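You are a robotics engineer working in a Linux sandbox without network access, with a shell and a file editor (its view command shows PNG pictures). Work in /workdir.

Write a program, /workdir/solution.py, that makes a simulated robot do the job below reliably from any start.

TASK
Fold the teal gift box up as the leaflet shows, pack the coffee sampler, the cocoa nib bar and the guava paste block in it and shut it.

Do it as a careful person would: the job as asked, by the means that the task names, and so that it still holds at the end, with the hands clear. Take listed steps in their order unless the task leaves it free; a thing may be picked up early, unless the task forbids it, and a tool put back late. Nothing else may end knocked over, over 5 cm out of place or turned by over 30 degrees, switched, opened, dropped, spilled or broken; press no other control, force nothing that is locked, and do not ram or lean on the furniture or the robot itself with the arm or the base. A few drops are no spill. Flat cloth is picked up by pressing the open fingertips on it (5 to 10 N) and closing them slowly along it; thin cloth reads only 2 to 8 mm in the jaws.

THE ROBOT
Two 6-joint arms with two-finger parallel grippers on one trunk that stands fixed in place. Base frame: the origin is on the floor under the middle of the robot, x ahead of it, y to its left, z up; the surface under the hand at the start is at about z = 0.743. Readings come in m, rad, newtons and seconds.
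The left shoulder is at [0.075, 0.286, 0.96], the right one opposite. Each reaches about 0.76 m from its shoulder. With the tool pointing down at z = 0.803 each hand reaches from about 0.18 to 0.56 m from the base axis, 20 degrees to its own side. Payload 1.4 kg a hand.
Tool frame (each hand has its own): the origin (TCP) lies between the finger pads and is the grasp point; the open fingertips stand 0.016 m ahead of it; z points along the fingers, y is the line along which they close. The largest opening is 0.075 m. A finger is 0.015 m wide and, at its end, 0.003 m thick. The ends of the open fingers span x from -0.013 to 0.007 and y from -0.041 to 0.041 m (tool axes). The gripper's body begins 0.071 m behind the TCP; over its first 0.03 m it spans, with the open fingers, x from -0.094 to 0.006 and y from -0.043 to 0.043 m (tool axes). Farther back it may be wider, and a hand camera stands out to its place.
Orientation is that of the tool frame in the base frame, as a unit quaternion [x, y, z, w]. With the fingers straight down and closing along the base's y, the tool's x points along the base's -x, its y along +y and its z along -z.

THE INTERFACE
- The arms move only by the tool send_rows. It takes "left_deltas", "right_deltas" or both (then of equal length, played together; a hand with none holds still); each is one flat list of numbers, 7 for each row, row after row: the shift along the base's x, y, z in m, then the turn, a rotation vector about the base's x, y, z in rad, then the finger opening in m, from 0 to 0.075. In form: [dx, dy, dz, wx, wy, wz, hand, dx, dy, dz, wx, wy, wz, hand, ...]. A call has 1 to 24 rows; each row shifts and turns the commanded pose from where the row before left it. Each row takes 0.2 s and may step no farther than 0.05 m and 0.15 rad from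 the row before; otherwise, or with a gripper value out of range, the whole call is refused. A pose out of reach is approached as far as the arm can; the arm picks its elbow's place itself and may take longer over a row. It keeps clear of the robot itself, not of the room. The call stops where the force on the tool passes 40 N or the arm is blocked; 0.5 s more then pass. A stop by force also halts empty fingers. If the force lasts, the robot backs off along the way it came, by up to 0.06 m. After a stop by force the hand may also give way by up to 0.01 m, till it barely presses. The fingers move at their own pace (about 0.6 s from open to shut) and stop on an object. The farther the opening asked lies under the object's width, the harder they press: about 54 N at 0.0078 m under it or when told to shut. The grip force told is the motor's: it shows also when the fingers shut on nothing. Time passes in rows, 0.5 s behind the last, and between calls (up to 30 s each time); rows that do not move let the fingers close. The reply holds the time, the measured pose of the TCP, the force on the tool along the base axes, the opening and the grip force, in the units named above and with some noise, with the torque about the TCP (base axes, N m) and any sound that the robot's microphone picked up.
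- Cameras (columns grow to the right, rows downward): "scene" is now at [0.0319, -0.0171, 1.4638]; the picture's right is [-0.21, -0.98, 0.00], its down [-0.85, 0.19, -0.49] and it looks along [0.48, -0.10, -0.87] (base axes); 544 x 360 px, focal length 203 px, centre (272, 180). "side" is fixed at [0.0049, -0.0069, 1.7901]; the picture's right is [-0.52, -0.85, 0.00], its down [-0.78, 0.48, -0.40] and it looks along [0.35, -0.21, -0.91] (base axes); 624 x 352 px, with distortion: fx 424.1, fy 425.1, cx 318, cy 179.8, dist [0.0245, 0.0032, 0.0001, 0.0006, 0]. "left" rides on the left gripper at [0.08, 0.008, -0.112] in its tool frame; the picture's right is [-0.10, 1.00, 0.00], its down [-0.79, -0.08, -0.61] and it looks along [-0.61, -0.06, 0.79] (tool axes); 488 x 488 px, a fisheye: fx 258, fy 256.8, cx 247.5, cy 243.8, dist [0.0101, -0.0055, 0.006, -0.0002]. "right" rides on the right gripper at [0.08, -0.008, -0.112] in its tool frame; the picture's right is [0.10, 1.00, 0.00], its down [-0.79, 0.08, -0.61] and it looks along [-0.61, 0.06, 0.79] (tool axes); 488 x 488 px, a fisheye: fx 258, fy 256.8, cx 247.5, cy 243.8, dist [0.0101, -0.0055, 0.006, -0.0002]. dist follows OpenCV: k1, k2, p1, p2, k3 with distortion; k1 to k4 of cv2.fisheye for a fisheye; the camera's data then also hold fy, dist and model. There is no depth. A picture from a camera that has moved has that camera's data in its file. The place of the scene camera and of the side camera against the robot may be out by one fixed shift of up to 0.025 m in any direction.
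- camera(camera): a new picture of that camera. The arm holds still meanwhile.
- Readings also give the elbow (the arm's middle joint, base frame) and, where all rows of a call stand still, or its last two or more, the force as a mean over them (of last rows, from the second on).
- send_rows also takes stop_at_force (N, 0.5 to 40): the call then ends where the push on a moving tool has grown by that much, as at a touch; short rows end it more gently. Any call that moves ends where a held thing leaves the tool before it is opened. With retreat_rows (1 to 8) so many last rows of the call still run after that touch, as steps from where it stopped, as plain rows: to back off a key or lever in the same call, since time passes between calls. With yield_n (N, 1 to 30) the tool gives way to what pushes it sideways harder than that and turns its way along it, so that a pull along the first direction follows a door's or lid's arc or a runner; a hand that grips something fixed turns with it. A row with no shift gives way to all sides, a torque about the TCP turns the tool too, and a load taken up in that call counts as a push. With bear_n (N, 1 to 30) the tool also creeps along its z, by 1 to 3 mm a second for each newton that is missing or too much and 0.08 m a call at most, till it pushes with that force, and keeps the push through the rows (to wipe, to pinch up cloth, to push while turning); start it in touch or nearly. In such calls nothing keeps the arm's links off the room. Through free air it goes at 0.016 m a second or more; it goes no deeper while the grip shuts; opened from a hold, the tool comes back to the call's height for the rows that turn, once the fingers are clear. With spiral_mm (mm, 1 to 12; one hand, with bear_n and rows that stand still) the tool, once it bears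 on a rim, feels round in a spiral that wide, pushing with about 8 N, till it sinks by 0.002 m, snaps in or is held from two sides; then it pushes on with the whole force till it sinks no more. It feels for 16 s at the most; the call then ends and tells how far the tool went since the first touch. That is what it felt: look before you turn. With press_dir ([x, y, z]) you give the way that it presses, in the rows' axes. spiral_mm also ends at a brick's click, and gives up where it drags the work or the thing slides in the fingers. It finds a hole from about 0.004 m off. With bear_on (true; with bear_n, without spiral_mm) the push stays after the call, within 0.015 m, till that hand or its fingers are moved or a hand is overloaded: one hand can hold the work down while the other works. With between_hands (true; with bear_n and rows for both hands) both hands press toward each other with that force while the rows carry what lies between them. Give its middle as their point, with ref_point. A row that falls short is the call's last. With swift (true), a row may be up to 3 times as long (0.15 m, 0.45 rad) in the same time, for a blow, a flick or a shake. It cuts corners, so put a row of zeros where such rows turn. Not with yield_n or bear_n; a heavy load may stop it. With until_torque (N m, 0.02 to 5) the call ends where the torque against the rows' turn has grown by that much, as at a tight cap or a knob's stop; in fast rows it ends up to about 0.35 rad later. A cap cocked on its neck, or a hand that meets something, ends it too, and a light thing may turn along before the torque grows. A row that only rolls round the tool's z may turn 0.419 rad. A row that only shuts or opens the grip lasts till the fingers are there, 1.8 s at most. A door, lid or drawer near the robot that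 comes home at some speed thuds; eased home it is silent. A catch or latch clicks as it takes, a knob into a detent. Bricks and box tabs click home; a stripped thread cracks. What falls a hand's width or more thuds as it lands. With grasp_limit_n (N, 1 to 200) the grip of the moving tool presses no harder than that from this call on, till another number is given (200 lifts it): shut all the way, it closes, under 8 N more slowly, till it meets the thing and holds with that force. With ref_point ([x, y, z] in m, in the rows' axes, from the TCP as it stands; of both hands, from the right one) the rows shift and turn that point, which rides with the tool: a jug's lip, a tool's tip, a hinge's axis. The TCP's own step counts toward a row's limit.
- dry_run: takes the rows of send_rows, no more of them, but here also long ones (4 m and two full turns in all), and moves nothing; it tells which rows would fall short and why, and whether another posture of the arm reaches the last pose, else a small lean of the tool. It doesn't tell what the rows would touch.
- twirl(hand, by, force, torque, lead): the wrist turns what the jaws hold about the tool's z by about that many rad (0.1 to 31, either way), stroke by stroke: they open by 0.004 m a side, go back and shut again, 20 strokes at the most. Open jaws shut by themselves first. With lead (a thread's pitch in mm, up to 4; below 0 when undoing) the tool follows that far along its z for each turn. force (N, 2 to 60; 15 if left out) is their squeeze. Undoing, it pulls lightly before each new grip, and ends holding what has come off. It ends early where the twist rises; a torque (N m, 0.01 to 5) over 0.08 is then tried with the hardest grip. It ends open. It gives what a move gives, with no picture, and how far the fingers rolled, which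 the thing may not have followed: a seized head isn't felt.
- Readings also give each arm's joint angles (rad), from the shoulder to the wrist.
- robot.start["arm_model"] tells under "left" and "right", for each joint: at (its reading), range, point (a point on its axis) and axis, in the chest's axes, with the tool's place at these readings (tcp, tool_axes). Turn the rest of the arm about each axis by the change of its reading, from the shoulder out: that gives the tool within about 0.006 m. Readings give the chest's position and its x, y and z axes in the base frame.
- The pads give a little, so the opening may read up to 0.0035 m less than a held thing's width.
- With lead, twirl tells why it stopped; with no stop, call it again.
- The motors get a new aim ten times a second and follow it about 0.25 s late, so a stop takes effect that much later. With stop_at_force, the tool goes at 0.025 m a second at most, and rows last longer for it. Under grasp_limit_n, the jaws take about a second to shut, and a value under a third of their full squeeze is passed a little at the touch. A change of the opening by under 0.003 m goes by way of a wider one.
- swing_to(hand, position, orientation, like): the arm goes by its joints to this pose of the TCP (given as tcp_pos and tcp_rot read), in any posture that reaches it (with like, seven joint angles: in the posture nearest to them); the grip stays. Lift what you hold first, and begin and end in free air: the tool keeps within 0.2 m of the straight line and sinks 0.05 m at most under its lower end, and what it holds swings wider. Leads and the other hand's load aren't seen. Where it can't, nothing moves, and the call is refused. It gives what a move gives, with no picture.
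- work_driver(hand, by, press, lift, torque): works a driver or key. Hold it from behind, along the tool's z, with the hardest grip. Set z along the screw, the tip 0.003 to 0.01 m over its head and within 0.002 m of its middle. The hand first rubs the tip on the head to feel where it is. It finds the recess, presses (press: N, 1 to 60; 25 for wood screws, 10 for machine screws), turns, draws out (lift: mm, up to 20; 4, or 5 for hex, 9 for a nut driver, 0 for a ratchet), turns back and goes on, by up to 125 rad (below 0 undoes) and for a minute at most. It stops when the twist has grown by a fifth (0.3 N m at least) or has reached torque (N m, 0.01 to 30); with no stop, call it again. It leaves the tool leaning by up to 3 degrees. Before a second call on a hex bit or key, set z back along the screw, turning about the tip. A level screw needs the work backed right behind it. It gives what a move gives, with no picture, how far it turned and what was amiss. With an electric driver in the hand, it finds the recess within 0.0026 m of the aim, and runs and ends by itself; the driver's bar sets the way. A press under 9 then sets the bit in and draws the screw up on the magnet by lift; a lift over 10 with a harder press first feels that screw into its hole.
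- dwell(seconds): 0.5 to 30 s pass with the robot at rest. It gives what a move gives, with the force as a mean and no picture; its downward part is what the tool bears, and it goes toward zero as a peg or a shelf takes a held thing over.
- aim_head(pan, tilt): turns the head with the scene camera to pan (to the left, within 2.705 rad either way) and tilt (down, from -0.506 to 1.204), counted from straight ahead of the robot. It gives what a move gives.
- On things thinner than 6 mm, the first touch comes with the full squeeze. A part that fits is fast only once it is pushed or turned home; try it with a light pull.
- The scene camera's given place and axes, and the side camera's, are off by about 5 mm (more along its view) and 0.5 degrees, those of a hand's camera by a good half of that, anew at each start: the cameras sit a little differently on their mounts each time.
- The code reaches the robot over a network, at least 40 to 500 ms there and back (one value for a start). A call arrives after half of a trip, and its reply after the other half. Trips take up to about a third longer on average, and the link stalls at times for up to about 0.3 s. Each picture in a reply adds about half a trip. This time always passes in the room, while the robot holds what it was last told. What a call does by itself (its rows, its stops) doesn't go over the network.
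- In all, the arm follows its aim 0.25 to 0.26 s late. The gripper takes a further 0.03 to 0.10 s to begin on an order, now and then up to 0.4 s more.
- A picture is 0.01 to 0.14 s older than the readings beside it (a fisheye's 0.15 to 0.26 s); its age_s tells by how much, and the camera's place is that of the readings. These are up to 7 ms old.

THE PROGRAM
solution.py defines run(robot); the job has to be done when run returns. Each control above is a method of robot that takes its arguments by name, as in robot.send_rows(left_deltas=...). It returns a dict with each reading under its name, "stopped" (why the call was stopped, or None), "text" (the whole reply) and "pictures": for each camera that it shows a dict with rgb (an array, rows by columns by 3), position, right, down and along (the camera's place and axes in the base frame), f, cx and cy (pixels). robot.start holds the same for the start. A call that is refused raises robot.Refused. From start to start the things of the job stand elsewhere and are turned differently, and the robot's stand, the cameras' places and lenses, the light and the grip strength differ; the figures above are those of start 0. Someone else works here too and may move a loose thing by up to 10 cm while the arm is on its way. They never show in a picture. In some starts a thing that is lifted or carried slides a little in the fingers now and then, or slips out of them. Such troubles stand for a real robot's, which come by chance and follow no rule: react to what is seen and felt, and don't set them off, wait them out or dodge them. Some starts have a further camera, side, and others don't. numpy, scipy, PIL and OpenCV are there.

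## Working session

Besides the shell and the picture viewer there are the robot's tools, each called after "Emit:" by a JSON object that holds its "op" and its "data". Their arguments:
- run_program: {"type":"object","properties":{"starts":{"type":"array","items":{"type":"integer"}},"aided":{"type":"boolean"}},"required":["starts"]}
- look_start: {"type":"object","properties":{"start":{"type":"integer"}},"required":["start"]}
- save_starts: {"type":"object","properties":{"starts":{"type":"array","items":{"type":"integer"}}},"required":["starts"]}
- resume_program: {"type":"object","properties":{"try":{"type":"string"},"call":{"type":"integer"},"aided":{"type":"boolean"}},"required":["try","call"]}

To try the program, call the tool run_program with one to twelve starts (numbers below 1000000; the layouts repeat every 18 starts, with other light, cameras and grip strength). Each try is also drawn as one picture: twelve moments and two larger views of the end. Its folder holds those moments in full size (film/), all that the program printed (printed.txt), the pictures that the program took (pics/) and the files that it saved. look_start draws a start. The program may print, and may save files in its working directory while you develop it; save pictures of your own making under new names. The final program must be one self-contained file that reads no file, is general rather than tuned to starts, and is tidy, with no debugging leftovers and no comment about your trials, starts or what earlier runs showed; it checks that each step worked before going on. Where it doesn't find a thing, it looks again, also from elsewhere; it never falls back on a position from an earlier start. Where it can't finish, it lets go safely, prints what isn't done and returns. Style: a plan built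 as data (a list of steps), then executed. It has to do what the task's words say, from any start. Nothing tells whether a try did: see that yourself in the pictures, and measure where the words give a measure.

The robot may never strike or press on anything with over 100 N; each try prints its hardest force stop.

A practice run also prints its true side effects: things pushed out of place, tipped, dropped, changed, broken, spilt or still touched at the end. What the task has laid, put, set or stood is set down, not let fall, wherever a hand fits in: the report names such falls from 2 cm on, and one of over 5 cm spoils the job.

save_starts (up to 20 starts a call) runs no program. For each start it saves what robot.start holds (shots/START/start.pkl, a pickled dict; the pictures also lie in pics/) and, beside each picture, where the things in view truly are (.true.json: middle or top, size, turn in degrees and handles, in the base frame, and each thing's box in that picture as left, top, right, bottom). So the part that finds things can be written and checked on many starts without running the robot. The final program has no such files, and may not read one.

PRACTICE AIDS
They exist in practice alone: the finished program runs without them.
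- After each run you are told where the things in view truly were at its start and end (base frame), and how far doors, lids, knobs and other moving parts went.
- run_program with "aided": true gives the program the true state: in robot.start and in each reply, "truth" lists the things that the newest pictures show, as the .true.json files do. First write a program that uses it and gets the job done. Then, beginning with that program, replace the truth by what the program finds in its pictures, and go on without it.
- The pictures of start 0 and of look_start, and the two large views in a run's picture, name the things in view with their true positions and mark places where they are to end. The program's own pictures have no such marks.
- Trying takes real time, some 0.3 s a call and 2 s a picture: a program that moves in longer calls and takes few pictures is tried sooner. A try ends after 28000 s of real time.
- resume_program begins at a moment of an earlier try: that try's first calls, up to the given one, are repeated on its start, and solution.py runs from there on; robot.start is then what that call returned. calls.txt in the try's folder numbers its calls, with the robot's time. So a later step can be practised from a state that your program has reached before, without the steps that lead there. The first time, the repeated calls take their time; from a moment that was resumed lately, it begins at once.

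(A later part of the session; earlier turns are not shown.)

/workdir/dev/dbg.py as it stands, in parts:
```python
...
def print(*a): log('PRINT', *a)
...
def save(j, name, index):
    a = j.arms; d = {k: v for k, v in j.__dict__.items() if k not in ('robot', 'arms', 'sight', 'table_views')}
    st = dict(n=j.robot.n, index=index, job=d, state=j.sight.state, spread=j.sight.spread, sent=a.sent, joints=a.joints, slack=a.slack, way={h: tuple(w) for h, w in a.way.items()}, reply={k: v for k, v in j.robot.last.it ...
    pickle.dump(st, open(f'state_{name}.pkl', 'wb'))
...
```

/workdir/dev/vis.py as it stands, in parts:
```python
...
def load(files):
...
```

```bash
cd /workdir/src; cat e_plan.py; grep -n "heard" *.py
```

```text
# ---------------------------------------------------------------- the plan

HIGH_POSES = [((130, -20, 150), dict(lean=10)), ((110, 40, 110), dict(lean=25, roll=70))]
LOW_POSES = [((110, -40, 130), dict(lean=5)), ((170, 0, 50), dict(lean=-10)), ((90, -60, 60), dict(lean=20, roll=90)),
             ((120, 90, 60), dict(lean=35, nod=15))]


def get_bearings(job):
    """Finds the blank, the leaflet and the goods, and learns the arms' errors."""
    job.hover(HANDS, 290, 0, 200, roll=0, place=berth(300))
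    job.find_blank()
    job.calibrate(HIGH_POSES + LOW_POSES[1:], berth(np.clip(job.sight.place[0], 320, 400)))
    gauge(job)  #D
    job.survey(list(GOODS))
    job.robot.aim_head(pan=0, tilt=1.05)
    job.leaflet = np.median([find_leaflet(view) for view in job.table_views[2::3] + [job.find_blank()]])
    log('leaflet', job.leaflet, [find_leaflet(view) for view in job.table_views])  #D


def slide_blank(job):
    drag(job, next_stroke(job, job.sight.place))


def blank_in_place(job):
    return (np.abs(offset(job.sight.place, next_stroke(job, job.sight.place))) < [12, 20, 5]).all()


def take_measure(job):
    job.calibrate(LOW_POSES, berth(max(job.sight.place[0], 330)))
    gauge(job)  #D
    job.measured = True


def front_stands(job):
    return job.front_folds >= 1 and job.sight.folds['front'] > 76


def folds_over(angle, *names):
    return lambda job: all(job.sight.folds[name] > angle for name in names)


# A step: what it is for, its action, the test of its result, how often it may be tried, the creases that it
# changes (None: the box needs no new look) and where the box has to stand for it.
Step = namedtuple('Step', 'aim act done tries creases stand', defaults=(3, None, None))

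# Where the box has to stand: its distance from the robot, and by how much its x, y and turn may be off.
FOR_FRONT, FOR_BACK = (372, (14, 25, 7)), (328, (32, 25, 7))
FOR_SIDES, FOR_PACKING = (415, (18, 25, 7)), (385, (55, 35, 12))
FOR_LID, FOR_WINGS, FOR_SHUTTING = (347, (14, 15, 5)), (347, (16, 20, 7)), (378, (14, 15, 5))
WINGS = ('left wing', 'right wing')

PLAN = [
    Step('find the things on the table', get_bearings, lambda job: job.leaflet and len(job.goods) == len(GOODS)),
    *[Step(f'lay the {name} ready', partial(set_aside, name=name), partial(lies_ready, name=name), 4) for name in GOODS],
    Step('slide the blank in front of the robot', slide_blank, blank_in_place, 30, []),
    Step('measure the blank', take_measure, lambda job: job.measured),
    *[Step(f'start the {hand} side flap', partial(start_side_flap, hand=hand), folds_over(11, f'{hand} inner'), 8,
           [f'{hand} inner']) for hand in ('left', 'right')],
    Step('start the back wall', start_back, folds_over(20, 'back'), 12, ['back']),
    Step('start the front wall', start_front, folds_over(42, 'front'), 12, ['front'], FOR_FRONT),
    Step('fold the front wall up', front_wall, front_stands, 4, ['front'], FOR_FRONT),
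    Step('fold the back wall up', back_wall, folds_over(68, 'back'), 3, ['back', 'lid'], FOR_BACK),
    *[Step(f'fold the {hand} {wall} ear in', partial(fold, hand=hand), folds_over(70, f'{hand} {wall} ear'), 4,
           [f'{hand} {wall} ear', wall], FOR_SIDES) for wall, fold in (('back', back_ear), ('front', front_ear)) for hand in HANDS],
    *[Step(f'crease the {hand} side flap', partial(raise_side, hand=hand), folds_over(38, f'{hand} outer'), 4,
           [f'{hand} {part}' for part in ('outer', 'inner', 'front ear', 'back ear')], FOR_SIDES) for hand in HANDS],
    *[Step(f'roll the {hand} side wall over the ears', partial(side_wall, hand=hand), lambda job, hand=hand: hand in job.clicked, 7,
           [f'{hand} {part}' for part in ('outer', 'top', 'inner')] + ['front', 'back'], FOR_SIDES) for hand in ('right', 'left')],
    *[Step(f'pack the {name}', partial(pack, name=name), lambda job, name=name: name in job.packed, 4, [],
           FOR_PACKING) for name in GOODS],
    Step('fold the tuck', fold_tuck, folds_over(62, 'tuck'), 5, ['tuck'], FOR_LID),
    Step('start the wings', start_wings, folds_over(35, *WINGS), 3, WINGS, FOR_LID),
    *[Step(f'fold the {hand} wing in', partial(fold_wing, hand=hand), folds_over(80, f'{hand} wing'), 4, [f'{hand} wing'],
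           FOR_WINGS) for hand in HANDS],
    Step('shut the lid', shut, is_shut, 4, ['lid', 'tuck'], FOR_SHUTTING)]


def attempt(job, action, creases):
    """Runs an action, gets out of any trouble and looks at the box again."""
    before, spread = job.sight.shape.copy(), 3
    try:
        action(job)
    except (Trouble, job.robot.Refused) as trouble:
        print(f'  trouble: {trouble}')
        in_trouble(job, trouble)  #D
        job.let_go()
        spread = 12
    if creases is not None:
        job.look(before, creases, spread)


def bring_box(job, distance, leeway):
    """Moves the box until it stands square at this distance."""
    goal = berth(distance)
    for _ in range(3):
        if (np.abs(offset(job.sight.place, goal)) < leeway).all():
            break
        log('-- bring', goal)  #D
        means = carry_by_sides if lid_tilt(job) > 22 else carry_by_front if job.sight.folds['front'] > 70 else drag
        attempt(job, partial(means, goal=goal), [])


def perform(job, step):
    for _ in range(step.tries):
        if step.done(job):
            break
        announce(job, step)  #D
        print(f'Now: {step.aim}')
        if step.stand:
            bring_box(job, *step.stand)
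        attempt(job, step.act, step.creases)
    if not step.done(job):
        raise Trouble(f'it did not work in {step.tries} tries')


def run(robot):
    job = Job(robot)
    for index, step in enumerate(PLAN):
        try:
            perform(job, step)
        except (Trouble, robot.Refused) as trouble:
            job.let_go()
            print(f'Stopped at "{step.aim}": {trouble}. Not done:', '; '.join(later.aim for later in PLAN[index:]))
            return
    print('The box is folded, packed and shut.')
a_core.py:189:        self.heard = 0
a_core.py:268:            self.heard += self.reply['text'].count('click')
a_core.py:331:        self.heard += self.reply['text'].count('click')
d2_walls.py:394:    heard, other = job.arms.heard, OTHER[hand]
d2_walls.py:404:            if job.arms.heard == heard and not job.clicked:
d2_walls.py:414:        if job.arms.heard > heard:
d2_walls.py:432:    heard = job.arms.heard
d2_walls.py:437:        if job.arms.heard > heard:
```

```bash
cd /workdir/src; cat a_core.py
```

```text
import re
from collections import namedtuple
from contextlib import contextmanager, suppress
from functools import partial
from itertools import product

import cv2
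import numpy as np
from scipy.spatial.transform import Rotation

# Lengths are in mm and the angles of poses and creases in degrees, except inside the arm model.
HANDS = ('left', 'right')
SIDE = {'left': -1, 'right': 1}
OTHER = {'left': 'right', 'right': 'left'}
TABLE = 743.0


class Trouble(Exception):
    """A step did not work out."""


class Blocked(Trouble):
    """A move was stopped by the force on a hand."""


# ---------------------------------------------------------------- rotations

def turn(w):
    return cv2.Rodrigues(np.asarray(w, float))[0]


def turn_of(R):
    return Rotation.from_matrix(R).as_rotvec()


def rot_x(deg):
    return turn([np.radians(deg), 0, 0])


def rot_y(deg):
    return turn([0, np.radians(deg), 0])


def rot_z(deg):
    return turn([0, 0, np.radians(deg)])


def wrap(deg):
    return (deg + 180) % 360 - 180


def sin(deg):
    return np.sin(np.radians(deg))


def cos(deg):
    return np.cos(np.radians(deg))


def ramp(x, xs, **lists):
    return {key: np.interp(x, xs, ys) for key, ys in lists.items()}


# ---------------------------------------------------------------- the arms

DOWN = np.diag([-1.0, 1, -1])
FLANGE = np.array([[0, 0, 1.0], [0, 1, 0], [-1, 0, 0]])
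UPPER_ARM, FOREARM, WRIST = 264.0, np.array([245.0, 0, 60]), 74.1
TCP = np.array([44, 0, 166.3])
LIMITS = np.array([[-2.58, 3.02], [-1.535, 2.059], [0.035, 3.054],
                   [-1.535, 1.535], [0.035, 3.106], [-2.059, 2.059]])
STIFFNESS = np.array([80, 80, 80, 10, 10, 10]) * 1e3      # N mm / rad
STICTION = np.array([4, 12, 9, 7, 7, 4]) * 1e-3           # rad


def arm_foot(hand):
    return np.array([60, -300 * SIDE[hand], 960.0])


def forward(hand, q):
    """The tool's place and axes, and a point and the axis of each joint."""
    s, foot = SIDE[hand], arm_foot(hand)
    R1 = turn([0, 0, s * q[0]])
    shoulder = foot + 20 * R1[:, 0]
    R2 = R1 @ turn([0, q[1], 0])
    elbow = shoulder + UPPER_ARM * R2[:, 2]
    R3 = R2 @ turn([0, q[2] - np.pi / 2, 0])
    bend = elbow + R3 @ FOREARM
    R4 = R3 @ turn([0, q[3], 0])
    wrist = bend + WRIST * R4[:, 0]
    R5 = R4 @ turn([0, 0, -s * (q[4] - np.pi / 2)])
    R = R5 @ turn([s * q[5], 0, 0]) @ FLANGE
    points = np.array([foot, shoulder, elbow, bend, wrist, wrist])
    axes = np.array([[0, 0, s], R1[:, 1], R1[:, 1], R1[:, 1], -s * R4[:, 2], s * R5[:, 0]])
    return wrist + R @ TCP, R, points, axes


def inverse(hand, p, R):
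    """Joint angles for a tool pose, and how far they are from the nearest limit."""
    s = SIDE[hand]
    wrist = p - R @ TCP - arm_foot(hand)
    bearing = np.arctan2(wrist[1], wrist[0])
    R1 = turn([0, 0, bearing])
    z = R1.T @ R[:, 2]
    swing = np.arcsin(np.clip(z[1], -1, 1))
    pitch = np.arctan2(-z[2], z[0])
    pitch += 2 * np.pi * (pitch < -1.5)
    u = np.hypot(wrist[0], wrist[1]) - 20 - WRIST * np.cos(pitch)
    v = wrist[2] + WRIST * np.sin(pitch)
    fore = np.linalg.norm(FOREARM)
    c = (u * u + v * v - UPPER_ARM ** 2 - fore ** 2) / (2 * UPPER_ARM * fore)
    e = np.arccos(np.clip(c, -1, 1))
    q2 = np.arctan2(u, v) - np.arctan2(fore * np.sin(e), UPPER_ARM + fore * np.cos(e))
    q3 = e + np.arctan2(FOREARM[2], FOREARM[0])
    rest = (R1 @ turn([0, pitch, 0]) @ turn([0, 0, swing])).T @ R @ FLANGE.T
    q = np.array([s * bearing, q2, q3, pitch - q2 - q3 + np.pi / 2, np.pi / 2 - s * swing,
                  s * np.arctan2(rest[2, 1], rest[1, 1])])
    return q, min((q - LIMITS[:, 0]).min(), (LIMITS[:, 1] - q).min(), 3 * (1 - c))


def weight_torques(hand, q):
    """Rough torques (N m) of the arm's own weight about its joints."""
    p, R, points, axes = forward(hand, q)
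    lumps = [((points[1] + points[2]) / 2, 1.0, 1), (points[2], 0.4, 1), ((points[2] + points[3]) / 2, 0.7, 2),
             (points[3], 0.4, 2), (points[4], 0.4, 3), (p - R @ [30, 0, 110], 0.7, 5)]
    return sum((np.cross(at - points, [0, 0, -9.81e-3 * kg]) * axes).sum(1) * (np.arange(6) <= last)
               for at, kg, last in lumps)


# The parts of an arm's error vector, with their usual values and spreads.
ZEROS, SAG, FOOT_SHIFT, FOOT_TILT, EYE_SHIFT, EYE_TILT = (slice(a, b) for a, b in (
    (0, 6), (6, 9), (9, 12), (12, 15), (15, 18), (18, 21)))
SCALE = 21
ARM_USUAL = np.r_[[0] * 6, [0.0015] * 3, [0] * 3, 0, -0.01, 0, [0] * 6, -0.007]
ARM_SPREAD = np.r_[[0.012] * 3, 0.035, 0.035, 0.06, [0.001] * 3, [6] * 3, [0.008] * 3, [2.5] * 3, [0.005] * 3, 0.004]


def joint_errors(errors, torques):
    return errors[ZEROS] + np.r_[0, errors[SAG] * torques[1:4], 0, 0]


def true_pose(hand, q, errors, torques):
    p, R = forward(hand, q + joint_errors(errors, torques))[:2]
    tilt, foot = turn(errors[FOOT_TILT]), arm_foot(hand)
    return tilt @ (p - foot) * (1 + errors[SCALE]) + foot + errors[FOOT_SHIFT], tilt @ R


def joints_for(hand, p, R, errors):
    """The joint readings at which the tool truly has this pose, and their margin to the limits."""
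    tilt, foot = turn(errors[FOOT_TILT]), arm_foot(hand)
    q, margin = inverse(hand, tilt.T @ (p - foot - errors[FOOT_SHIFT]) / (1 + errors[SCALE]) + foot, tilt.T @ R)
    q = q - joint_errors(errors, weight_torques(hand, q))
    return q, min(margin + 0.05, (q - LIMITS[:, 0]).min(), (LIMITS[:, 1] - q).min())


# A waypoint: the TCP's place and axes, the opening, the force to exert and its point in tool axes.
Way = namedtuple('Way', 'p R grip push point', defaults=(np.zeros(3), np.zeros(3)))


def fingertip(opening, finger):
    """A fingertip in tool axes; finger is +1 or -1 along the tool's y, or 0 for the middle."""
    return np.array([-2.5, finger * opening / 2, 16])


PALM = np.array([0, 0, -71.0])

# The corners of a hand's camera, body and wrist, in tool axes.
HAND_CORNERS = np.array([(x, s * y, z) for x, y, z in ((106, 25, -100), (106, 25, -140), (-94, 43, -60), (-94, 43, -100),
                                                       (6, 43, -70), (-84, 40, -180), (-4, 40, -180)) for s in (1, -1)])


def room_to_stand(way):
    """How far the hand stays in front of the robot's own stand."""
    x, _, z = (way.p + HAND_CORNERS @ way.R.T).T
    return (x - np.interp(z, [930, 1000], [160, 140])).min()


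class Arms:
    """Moves the hands through waypoints, allowing for the arms' errors, stiction and softness."""

    def __init__(self, robot):
        self.robot = robot
        self.reply = dict(robot.start)
        self.errors = {h: ARM_USUAL for h in HANDS}
        self.sent = {h: self.reading(h) for h in HANDS}     # the poses that the robot was last told
        self.adrift = set()                                 # the hands for which a stop has left that in doubt
        self.joints, self.slack, self.way = {}, {}, {}
        self.trim = {h: np.zeros(3) for h in HANDS}
        self.heard = 0
        for h in HANDS:
            self.restart(h, min(self.opening(h), 75))

    def reading(self, hand):
        return (np.array(self.reply[hand + '_tcp_pos']) * 1e3,
                Rotation.from_quat(self.reply[hand + '_tcp_rot']).as_matrix())

    def opening(self, hand):
        return self.reply[hand + '_grip_width'] * 1e3

    def pose(self, hand):
        q = inverse(hand, *self.reading(hand))[0]
        return true_pose(hand, q, self.errors[hand], weight_torques(hand, q))

    def restart(self, hand, grip):
        """Makes the hand's next move begin where the hand is."""
        self.joints[hand] = inverse(hand, *self.reading(hand))[0]
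        self.slack[hand] = np.zeros(6)
        self.way[hand] = Way(*self.pose(hand), grip)

    def margin(self, hand, *ways):
        """How far the joints stay from their limits at these waypoints, and the hand from the stand (rad or dm)."""
        return min(min(joints_for(hand, way.p, way.R, self.errors[hand])[1], room_to_stand(way) / 100) for way in ways)

    def reaches(self, hand, *ways):
        """Whether the robot itself finds these waypoints within reach."""
        poses = [self.sent[hand]] + [forward(hand, joints_for(hand, way.p, way.R, self.errors[hand])[0])[:2] for way in ways]
        rows = [float(x) for (p, R), (p_next, R_next) in zip(poses, poses[1:])
                for x in (*(p_next - p) / 1e3, *turn_of(R_next @ R.T), 0.075)]
        return 'fall short' not in self.robot.dry_run(**{hand + '_deltas': rows})['text']

    def eased(self, hand, way):
        """A waypoint, with the hand tilted a little about its fingertip if that brings it within reach."""
        for _ in range(6):
            if self.margin(hand, way) > 0.03:
                break
            tilts = [turn(0.035 * sign * axis) @ way.R for axis in np.eye(3) for sign in (1, -1)]
            way = max((way._replace(R=R, p=way.p + (way.R - R) @ way.point) for R in tilts), key=partial(self.margin, hand))
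        return way

    def rows(self, hand, ways):
        (p, R), rows = self.sent[hand], []
        for way in ways:
            self.trim[hand] *= np.exp(-np.linalg.norm(way.p - self.way[hand].p) / 150)
            self.way[hand] = way
            q = joints_for(hand, way.p + self.trim[hand], way.R, self.errors[hand])[0]
            self.slack[hand] = np.clip(self.slack[hand] + 10 * (q - self.joints[hand]), -STICTION, STICTION)
            self.joints[hand] = q
            tcp, axes_now, points, axes = forward(hand, q)
            give = np.cross(axes, tcp + axes_now @ way.point - points) @ way.push / STIFFNESS
            aim = np.clip(q + self.slack[hand] + give, LIMITS[:, 0] + 0.01, LIMITS[:, 1] - 0.01)
            p_next, R_next = forward(hand, aim)[:2]
            shift, spin = p_next - p, turn_of(R_next @ R.T)
            share = min(1, 49 / (np.linalg.norm(shift) + 1e-9), 0.149 / (np.linalg.norm(spin) + 1e-9))
            rows += [*(shift * share / 1e3), *(spin * share), np.clip(way.grip, 0, 75) / 1e3]
            p, R = p + shift * share, turn(spin * share) @ R
        self.sent[hand] = (p, R)
        return [float(x) for x in rows]

    def move(self, paths, step=30, carrying=False, **options):
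        """Plays {hand: waypoints}, the hands' n-th waypoints together."""
        dense = {h: [self.way[h]] for h in paths}
        for i in range(max(map(len, paths.values()))):
            ends = {h: (dense[h][-1], self.eased(h, path[min(i, len(path) - 1)])) for h, path in paths.items()}
            n = 1 + int(max(max(np.linalg.norm(b.p - a.p) / step, np.linalg.norm(turn_of(b.R @ a.R.T)) / min(0.11, step / 150),
                                np.linalg.norm(b.push - a.push) / 8) for a, b in ends.values()))
            for h, (a, b) in ends.items():
                spin = turn_of(b.R @ a.R.T)
                dense[h] += [Way(a.p + (b.p - a.p) * t, turn(spin * t) @ a.R, b.grip,
                                 a.push + (b.push - a.push) * t, a.point + (b.point - a.point) * t)
                             for t in np.arange(1, n + 1) / n]
        for h in paths:
            note_margin(self, h, dense[h][1:])  #D
            if self.margin(h, *dense[h][1:]) < min(self.margin(h, dense[h][0]), 0) - 0.03:
                raise Trouble(f'the {h} hand cannot reach')
        dense = {h: ways[1:] for h, ways in dense.items()}
        while dense[h]:
            self.reply = self.robot.send_rows(**{h + '_deltas': self.rows(h, dense[h][:24]) for h in dense}, **options)
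            self.heard += self.reply['text'].count('click')
            stop, done = self.reply['stopped'], 24
            short = [h for h in dense if h + ' hand out of reach' in self.reply['text']]
            if stop or short:
                dense = {**{h: [self.way[h]] * len(dense[[*dense][0]]) for h in HANDS}, **dense}
                for h in HANDS if stop else short:
                    self.sent[h] = self.reading(h)
                    self.adrift.add(h)
                    self.restart(h, self.way[h].grip)
                if stop and (carrying or 'left the tool' not in stop):
                    raise (Blocked if 'force' in stop else Trouble)(stop)
                if stop:
                    done = int(re.search(r'stopped in row (\d+)', self.reply['text'])[1])
                elif any(np.linalg.norm(self.miss(h, dense[h][:24][-1])) > 25 for h in short):
                    raise Trouble(f'the {short[0]} hand fell short')
            dense = {h: ways[done:] for h, ways in dense.items()}

    def between(self, hand, start, goal):
        """The waypoints that the hand passes from one to another if each joint turns evenly."""
        errors = self.errors[hand]
        first, last = (joints_for(hand, way.p, way.R, errors)[0] for way in (start, goal))
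        return [Way(*true_pose(hand, q, errors, weight_torques(hand, q)), goal.grip) for q in np.linspace(first, last, 5)[1:-1]]

    def swing(self, goals, **options):
        """Takes {hand: waypoint} through free air, turning each joint evenly."""
        paths = {h: self.between(h, self.way[h], self.eased(h, goal)) + [goal] for h, goal in goals.items()}
        self.move(paths, step=45, **options)
        for h in self.adrift & set(goals):
            self.pin_down(h)

    def pin_down(self, hand):
        """Tells the robot outright where a hand in free air is meant to be."""
        p, R = self.sent[hand]
        with suppress(self.robot.Refused):
            self.reply = self.robot.swing_to(hand=hand, position=(p / 1e3).tolist(), like=list(self.reply[hand + '_joint angles']),
                                             orientation=Rotation.from_matrix(R).as_quat().tolist())
            if not self.reply['stopped']:
                self.adrift.remove(hand)

    def miss(self, hand, way):
        """From where a waypoint's fingertip is to where it should be."""
        p, R = self.pose(hand)
        return way.p + way.R @ way.point - p - R @ way.point

    def correct(self, *hands, most=15):
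        """Adds what the hands now miss their waypoints by to their later aims."""
        for h in hands:
            self.trim[h] = np.clip(self.trim[h] + self.miss(h, self.way[h]), -most, most)

    def forget(self):
        for h in HANDS:
            self.trim[h] = np.zeros(3)

    def settle(self, *hands, within=1.5, most=15):
        """Aims further until the hands have got to their last waypoints."""
        for _ in range(3):
            if max(np.linalg.norm(self.miss(h, self.way[h])) for h in hands) < within:
                break
            self.correct(*hands, most=most)
            self.move({h: [self.way[h]] for h in hands})

    def wait(self, seconds):
        self.reply = self.robot.dwell(seconds=seconds)
        self.heard += self.reply['text'].count('click')
```

```bash
cd /workdir/runs/077_start1008; ls pics | grep png | tail -40 | tr '\n' ' '; echo; sed -n '440,540p' calls.txt | awk '{printf "%s:%s:%s  ", $1,$2,$4} END {print ""}'; head -3 calls.txt; tail -3 calls.txt; cat printed.txt | tail -12
```

```text
393_scene.png 412_left.png 413_right.png 415_scene.png 435_left.png 436_right.png 438_scene.png 457_left.png 458_right.png 461_scene.png 479_left.png 480_right.png 483_scene.png 530_left.png 531_right.png 533_scene.png 543_left.png 544_right.png 546_scene.png 579_left.png 580_right.png 582_scene.png 628_left.png 629_right.png 631_scene.png 677_left.png 678_right.png 680_scene.png 731_left.png 732_right.png 734_scene.png 780_left.png 781_right.png 783_scene.png 829_left.png 830_right.png 832_scene.png 879_left.png 880_right.png 882_scene.png 
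440:1002.7:send_rows  441:1004.3:send_rows  442:1005.3:send_rows  443:1006.3:send_rows  444:1008.2:send_rows  445:1009.5:send_rows  446:1011.9:send_rows  447:1013.3:send_rows  448:1014.3:send_rows  449:1015.3:send_rows  450:1016.9:send_rows  451:1018.8:send_rows  452:1020.8:send_rows  453:1021.9:send_rows  454:1022.8:send_rows  455:1023.9:send_rows  456:1025.2:send_rows  457:1029.0:dwell  458:1030.7:send_rows  459:1031.7:send_rows  460:1032.7:send_rows  461:1035.7:send_rows  462:1039.7:send_rows  463:1043.0:send_rows  464:1044.3:send_rows  465:1047.6:send_rows  466:1050.4:send_rows  467:1052.6:send_rows  468:1055.1:send_rows  469:1058.9:dwell  470:1061.2:send_rows  471:1062.8:send_rows  472:1065.3:send_rows  473:1066.9:send_rows  474:1068.3:send_rows  475:1069.7:send_rows  476:1071.1:send_rows  477:1072.5:send_rows  478:1074.5:send_rows  479:1076.3:send_rows  480:1079.2:send_rows  481:1082.0:send_rows  482:1086.2:send_rows  483:1086.5:camera  484:1087.0:camera  485:1090.4:send_rows  486:1090.6:camera  487:1095.9:send_rows  488:1097.3:send_rows  489:1098.3:send_rows  490:1099.9:send_rows  491:1100.9:send_rows  492:1102.9:send_rows  493:1104.8:send_rows  494:1108.2:send_rows  495:1111.4:send_rows  496:1111.7:camera  497:1112.1:camera  498:1115.5:send_rows  499:1115.7:camera  500:1119.2:send_rows  501:1123.2:send_rows  502:1124.7:send_rows  503:1125.6:send_rows  504:1127.2:send_rows  505:1129.2:send_rows  506:1130.4:send_rows  507:1132.0:send_rows  508:1135.2:send_rows  509:1136.7:send_rows  510:1139.9:send_rows  511:1142.7:send_rows  512:1144.7:send_rows  513:1147.1:send_rows  514:1150.9:dwell  515:1152.3:send_rows  516:1154.4:send_rows  517:1155.8:send_rows  518:1157.6:send_rows  519:1159.2:send_rows  520:1160.8:send_rows  521:1162.4:send_rows  522:1164.0:send_rows  523:1165.4:send_rows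  524:1167.8:send_rows  525:1170.4:send_rows  526:1173.4:send_rows  527:1174.4:swing_to  528:1178.5:send_rows  529:1179.4:swing_to  530:1182.7:send_rows  531:1183.0:camera  532:1183.5:camera  533:1186.8:send_rows  534:1187.1:camera  535:1192.9:send_rows  536:1196.7:send_rows  537:1198.2:send_rows  538:1199.8:send_rows  539:1200.8:send_rows  540:1202.7:send_rows  
1 2.3 s send_rows
2 3.8 s aim_head
3 4.0 s camera
836 1775.2 s send_rows
837 1776.8 s send_rows
838 1778.4 s send_rows
Now: crease the left side flap
Now: crease the right side flap
Now: roll the right side wall over the ears
Now: roll the left side wall over the ears
  trouble: stopped in row 4 (right hand): the force on the tool passed its limit at 40 N (the readings are from after the stop); the commanded pose is now the measured one
Now: roll the left side wall over the ears
Now: roll the left side wall over the ears
Now: roll the left side wall over the ears
Now: roll the left side wall over the ears
Now: roll the left side wall over the ears
Now: roll the left side wall over the ears
Stopped at "roll the left side wall over the ears": it did not work in 7 tries. Not done: roll the left side wall over the ears; pack the coffee sampler; pack the cocoa nib bar; pack the guava paste block; fold the tuck; start the wings; fold the left wing in; fold the right wing in; shut the lid
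```

```bash
cd /workdir/src; cat c_job.py
```

```text
# ---------------------------------------------------------------- the job

def berth(x):
    """The place straight ahead at which the box faces the robot."""
    return np.array([x, 0, -90.0])


def offset(place, goal):
    return np.r_[goal[:2] - place[:2], wrap(goal[2] - place[2])]


def drawn_back(way, mm):
    return way._replace(p=way.p - way.R[:, 2] * mm, push=np.zeros(3))


class Job:
    """What is known about the things on the table, and moves in the box's terms."""

    def __init__(self, robot):
        self.robot = robot
        self.arms = Arms(robot)
        self.sight = Sight(self.arms)
        self.goods = {}             # where each good was last seen: x, y and turn
        self.table_views = []
        self.leaflet = None         # how far ahead it stands
        self.measured = False
        self.front_folds = 0        # how often the front wall was folded right over; part of the way counts half
        self.clicked = set()        # the sides whose tabs are home
        self.sunk = set()           # the sides whose flaps need creasing anew
        self.packed = set()

    def way(self, hand, X, Y, Z, lean=0, roll=0, nod=0, yaw=0, gap=0, finger=0, push=(0, 0, 0), grip=None,
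            place=None, floor=0):
        """A waypoint for a fingertip in the box's frame, with X counted towards the hand's own side.

        At roll 0 the fingers close along X, at roll 90 along Y; finger +1 is the outer or the far one.
        With lean the wrist goes to the hand's own side, with nod away from the lid.
        """
        s = SIDE[hand]
        origin, B = frame(self.sight.place if place is None else place)
        R = B @ rot_z(s * yaw) @ rot_x(nod) @ rot_y(s * lean) @ rot_z(90 + s * roll) @ DOWN
        point = fingertip(gap, -s * finger)
        p = origin + B @ [s * X, Y, Z] - R @ point
        lowest = p[2] + R[2] @ fingertip(0, 0) - np.abs(R[2, :2]) @ [6.5, gap / 2 + 2]
        p[2] += max(TABLE + floor - lowest, 0)
        return Way(p, R, gap if grip is None else grip, B @ np.multiply(push, [s, 1, 1]), point)

    def behind(self, hand, panel, spot, folds, force=0, off=4.5, **how):
        """A waypoint for a fingertip on the outer face of a panel, at a spot of the flat blank, pushing it."""
        mirror = np.array([SIDE[hand], 1, 1])
        R, t = folded({**self.sight.folds, **folds})[panel]
        return self.way(hand, *(mirror * (R @ (mirror * [*spot, -off]) + t)), push=mirror * R[:, 2] * force, **how)

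    def tip(self, hand, finger=0):
        """Where a fingertip is, in the terms of way()."""
        s = SIDE[hand]
        (origin, B), (p, R) = frame(self.sight.place), self.arms.pose(hand)
        return B.T @ (p + R @ fingertip(self.arms.opening(hand), -s * finger) - origin) * [s, 1, 1]

    def go(self, hand, *ways, **options):
        self.arms.move({hand: ways}, **options)

    def both(self, at, *specs, **options):
        """Both hands through the waypoints at(hand, *spec)."""
        self.arms.move({h: [at(h, *spec) for spec in specs] for h in HANDS}, **options)

    def hover(self, hands, X=270, Y=-30, Z=180, **how):
        """Swings open hands to a pose in the air beside the box."""
        x, y, _ = self.sight.place
        place = (np.clip(x, 330, 430), np.clip(y, -50, 50), -90)
        self.arms.swing({h: self.way(h, X, Y, Z, **{'gap': 75, 'place': place, 'roll': 20, **how}) for h in hands})

    def let_go(self):
        """Opens the hands where they are and takes them back, up and out of the work, each as far as it can go."""
        arms = self.arms
        arms.forget()
        for h in HANDS:
            arms.restart(h, min(arms.opening(h) + 28, 75))
        for leg, h in product(('open', 'back', 'up', 'out', 'rest'), HANDS):
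            way = arms.way[h]
            low = way.p[2] < TABLE + 190
            shift = {'back': low * (np.array([0, 0, 20]) - 60 * way.R[:, 2]), 'up': [0, 0, max(TABLE + 170 - way.p[2], 0)],
                     'out': [0, -SIDE[h] * np.clip(250 + SIDE[h] * (way.p[1] - self.sight.place[1]), 0, 200), 0]}.get(leg, 0)
            goals = [way._replace(p=way.p + shift + [ahead, 0, 0]) for ahead in (0, 25, -25, 50, -50, 90, -90)]
            try:
                if leg == 'open':
                    self.go(h, *[way] * 4, grasp_limit_n=200)
                elif leg == 'rest':
                    self.hover([h], 300, -20, 170)
                else:
                    self.go(h, max(goals, key=lambda goal: min(arms.margin(h, goal), 0.1)), step=20)
            except (Trouble, self.robot.Refused) as trouble:
                print(f'  trouble while letting go: {trouble}')

    def look(self, before, loose, spread):
        """Finds the box's shape anew, from what it is thought to be and from what it was before."""
        sight = self.sight
        if not self.measured:
            self.hover(HANDS, 300, -20, 170)
            self.find_blank()
            return
        self.hover(HANDS, 165, -10, 170, lean=25, roll=80)
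        views = [sight.take(h) for h in HANDS]
        fast = {f'{h} {part}': 90 for h in self.clicked for part in ('outer', 'top', 'inner', 'front ear', 'back ear')}
        sight.expect(fast)
        self.hover(HANDS, 300, -20, 170)
        views.append(sight.take('scene'))
        for wider in (False, True):
            sight.doubt(30, 12, {name: 25 if wider or name in loose else spread for name in FOLDS if name not in fast})
            starts = [sight.shape.copy(), np.r_[before[:3], [fast.get(name, a) for name, a in zip(FOLDS, before[3:])]]]
            if wider:
                starts += [starts[0] + np.r_[80 * cos(a), 80 * sin(a), np.zeros(17)] for a in range(0, 360, 90)]
            if sight.fit(views, sight.search(views, starts), (5, 4, 3, 3), least=100):
                compare(self)  #D
                return
            compare(self)  #D
        raise Trouble('the box is not to be made out')

    def glance(self, hand):
        """Finds the box's place anew while the other hand is at work on it."""
        sight = self.sight
        views = [sight.take(hand), sight.take('scene')]
        sight.doubt(25, 6, {'lid': 3})
        sight.fit(views, sight.search(views, [sight.shape.copy()]), (5, 4, 3, 3))
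        compare(self)  #D

    def find_blank(self):
        """Finds the flat blank anywhere on the table."""
        for pan in (0, 0.5, -0.5):
            self.robot.aim_head(pan=pan, tilt=1.05)
            view = self.sight.take('scene')
            match, self.sight.place[:] = search_blank(view)
            self.sight.doubt(25, 4, {})
            if match > 0.4 and self.sight.fit([view], self.sight.shape, (8, 8, 7, 7, 4, 3), learn=True):
                log('match', round(match, 2)); compare(self)  #D
                return view
        raise Trouble('the blank is not in sight')

    def calibrate(self, poses, place):
        """Learns the arms' errors from pictures of the flat blank, taken in various postures."""
        for at, how in poses:
            self.arms.move({h: [self.way(h, *at, gap=75, place=place, **how)] for h in HANDS}, step=45)
            for h in HANDS:
                self.sight.fit([self.sight.take(h)], self.sight.shape, (35, 25, 15, 8, 5, 3, 3), learn=True)
                log('  cal', h, self.sight.note)  #D

    def spot(self, view, name, around, reach, in_box=False):
        """Notes a good's place if the view shows it there, and tells whether it does."""
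        score, place = find_good(view, name, around, reach, in_box)
        log('  spot', name[:5], round(score, 2), place.round(), true_good(self, name))  #D
        if score > 0.8:
            self.goods[name] = place
        return score > 0.8

    def survey(self, names):
        """Looks over the table from one pose after another, till these goods have been seen clearly."""
        best = dict.fromkeys(names, (0.8, None))
        self.table_views = []
        for X, Y, Z, roll in ((330, 30, 220, 80), (230, 0, 220, 80), (450, 30, 220, 80), (330, -60, 200, 0), (330, 120, 180, 20)):
            self.hover(HANDS, X, Y, Z, roll=roll, nod=8, place=berth(370))
            views = [self.sight.take(camera) for camera in (*HANDS, 'scene')]
            self.table_views += views
            for name, view in product(names, views):
                match = find_good(view, name, (420, view.at[1] * 0.8), 650 if view is views[2] else 380)
                best[name] = max(best[name], match, key=lambda match: match[0])
            log('survey', [(n[:5], round(s, 2), p is not None and p.round(), true_good(self, n)) for n, (s, p) in best.items()])  #D
            if len(self.table_views) > 3 and all(score > 0.86 for score, _ in best.values()):
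                break
        for name, (_, place) in best.items():
            self.goods.pop(name, None)
            if place is not None:
                self.goods[name] = place
```

```bash
cd /workdir/runs/077_start1008/pics; python3 -c "
from PIL import Image, ImageDraw
import glob
names=['479','480','530','531','543','544','579','580']
fs=[glob.glob(n+'_*.png')[0] for n in names]
W=Image.new('RGB',(4*400,2*400))
import json
for i,f in enumerate(fs):
    im=Image.open(f).convert('RGB')
    im=im.resize((400,400))
    ImageDraw.Draw(im).text((5,5),f,fill=(255,255,0))
    W.paste(im,((i//2)*400,(i%2)*400))
    print(f, {k:v for k,v in json.load(open(f[:-3]+'json')).items() if k in ('time','age_s')})
W.save('/tmp/m.png')
"; ls | grep png | awk -F_ '$1>470 && $1<590' | tr '\n' ' '
```

```text
479_left.png {'age_s': 0.193}
480_right.png {'age_s': 0.24}
530_left.png {'age_s': 0.179}
531_right.png {'age_s': 0.241}
543_left.png {'age_s': 0.167}
544_right.png {'age_s': 0.225}
579_left.png {'age_s': 0.187}
580_right.png {'age_s': 0.225}
479_left.png 480_right.png 483_scene.png 530_left.png 531_right.png 533_scene.png 543_left.png 544_right.png 546_scene.png 579_left.png 580_right.png 582_scene.png 
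```

View /tmp/m.png

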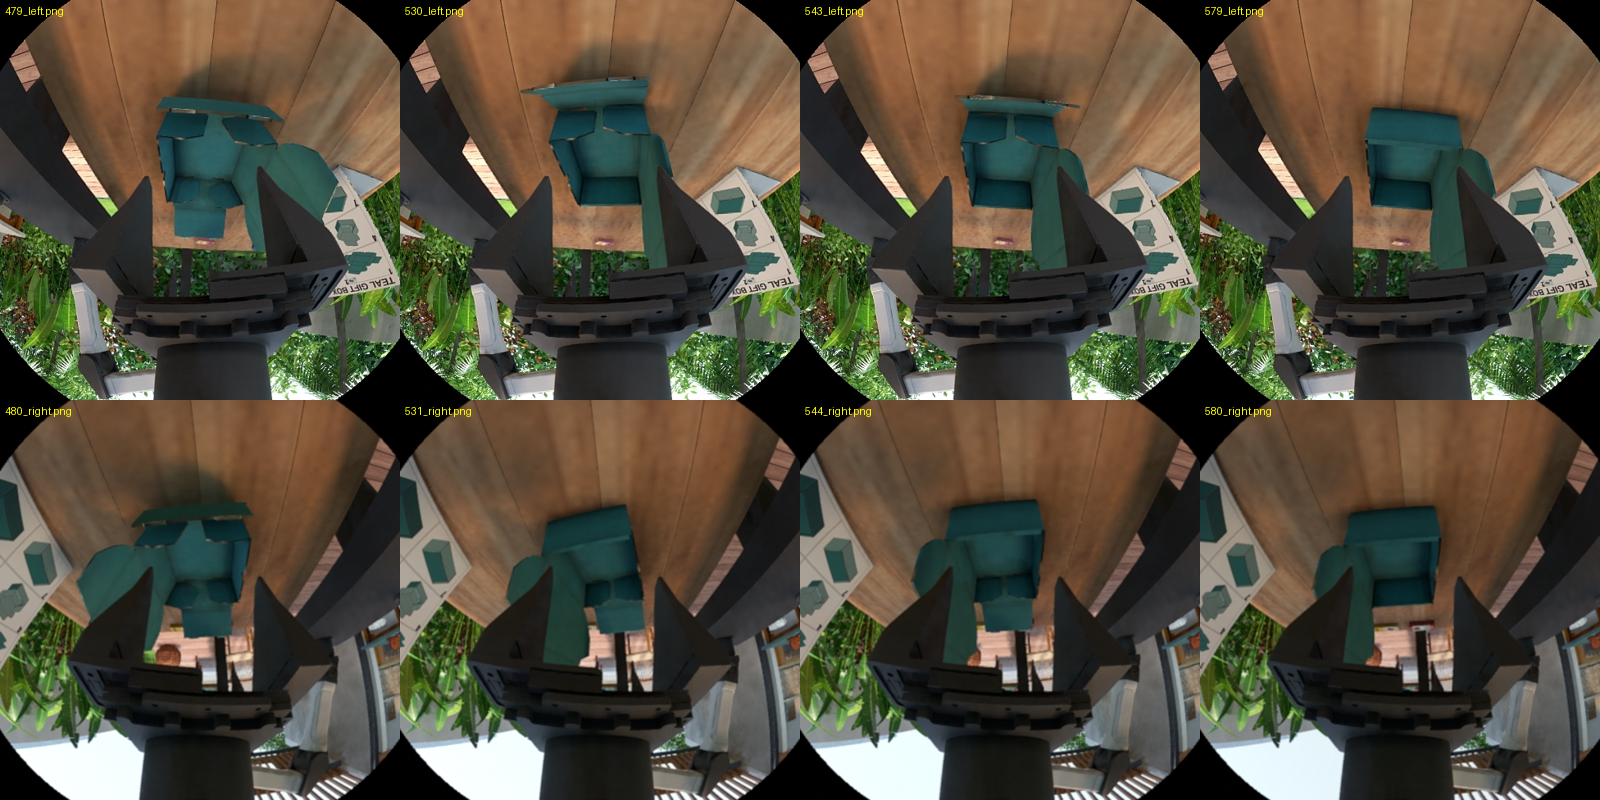

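```bash
cd /workdir/runs; cat > /workdir/dev/ends.py <<'E'
import sys, glob
from PIL import Image, ImageDraw
ds=sorted(glob.glob(f'/workdir/runs/{sys.argv[1]}_start*'))
W=Image.new('RGB',(4*400,3*330))
for i,d in enumerate(ds):
    f=sorted(glob.glob(d+'/film/*.png'))[-1]
    im=Image.open(f).convert('RGB').crop((200,110,440,308)).resize((400,330),Image.LANCZOS)
    ImageDraw.Draw(im).text((5,5),d.split('/')[-1],fill=(255,255,0))
    W.paste(im,((i%4)*400,(i//4)*330))
W.save('/tmp/m.png')
W=Image.new('RGB',(4*400,3*330))
for i,d in enumerate(ds):
    f=max(glob.glob(d+'/pics/*_left.png'),key=lambda f:int(f.split('/')[-1].split('_')[0]))
    im=Image.open(f).convert('RGB').crop((110,80,380,303)).resize((400,330),Image.LANCZOS)
    ImageDraw.Draw(im).text((5,5),d.split('/')[-1],fill=(255,255,0))
    W.paste(im,((i%4)*400,(i//4)*330))
W.save('/tmp/m2.png')
E
python3 /workdir/dev/ends.py 077; grep -h "tab\|click" 076_start97/printed.txt | cut -c1-220 | head -40
```

```text
(no output)
```

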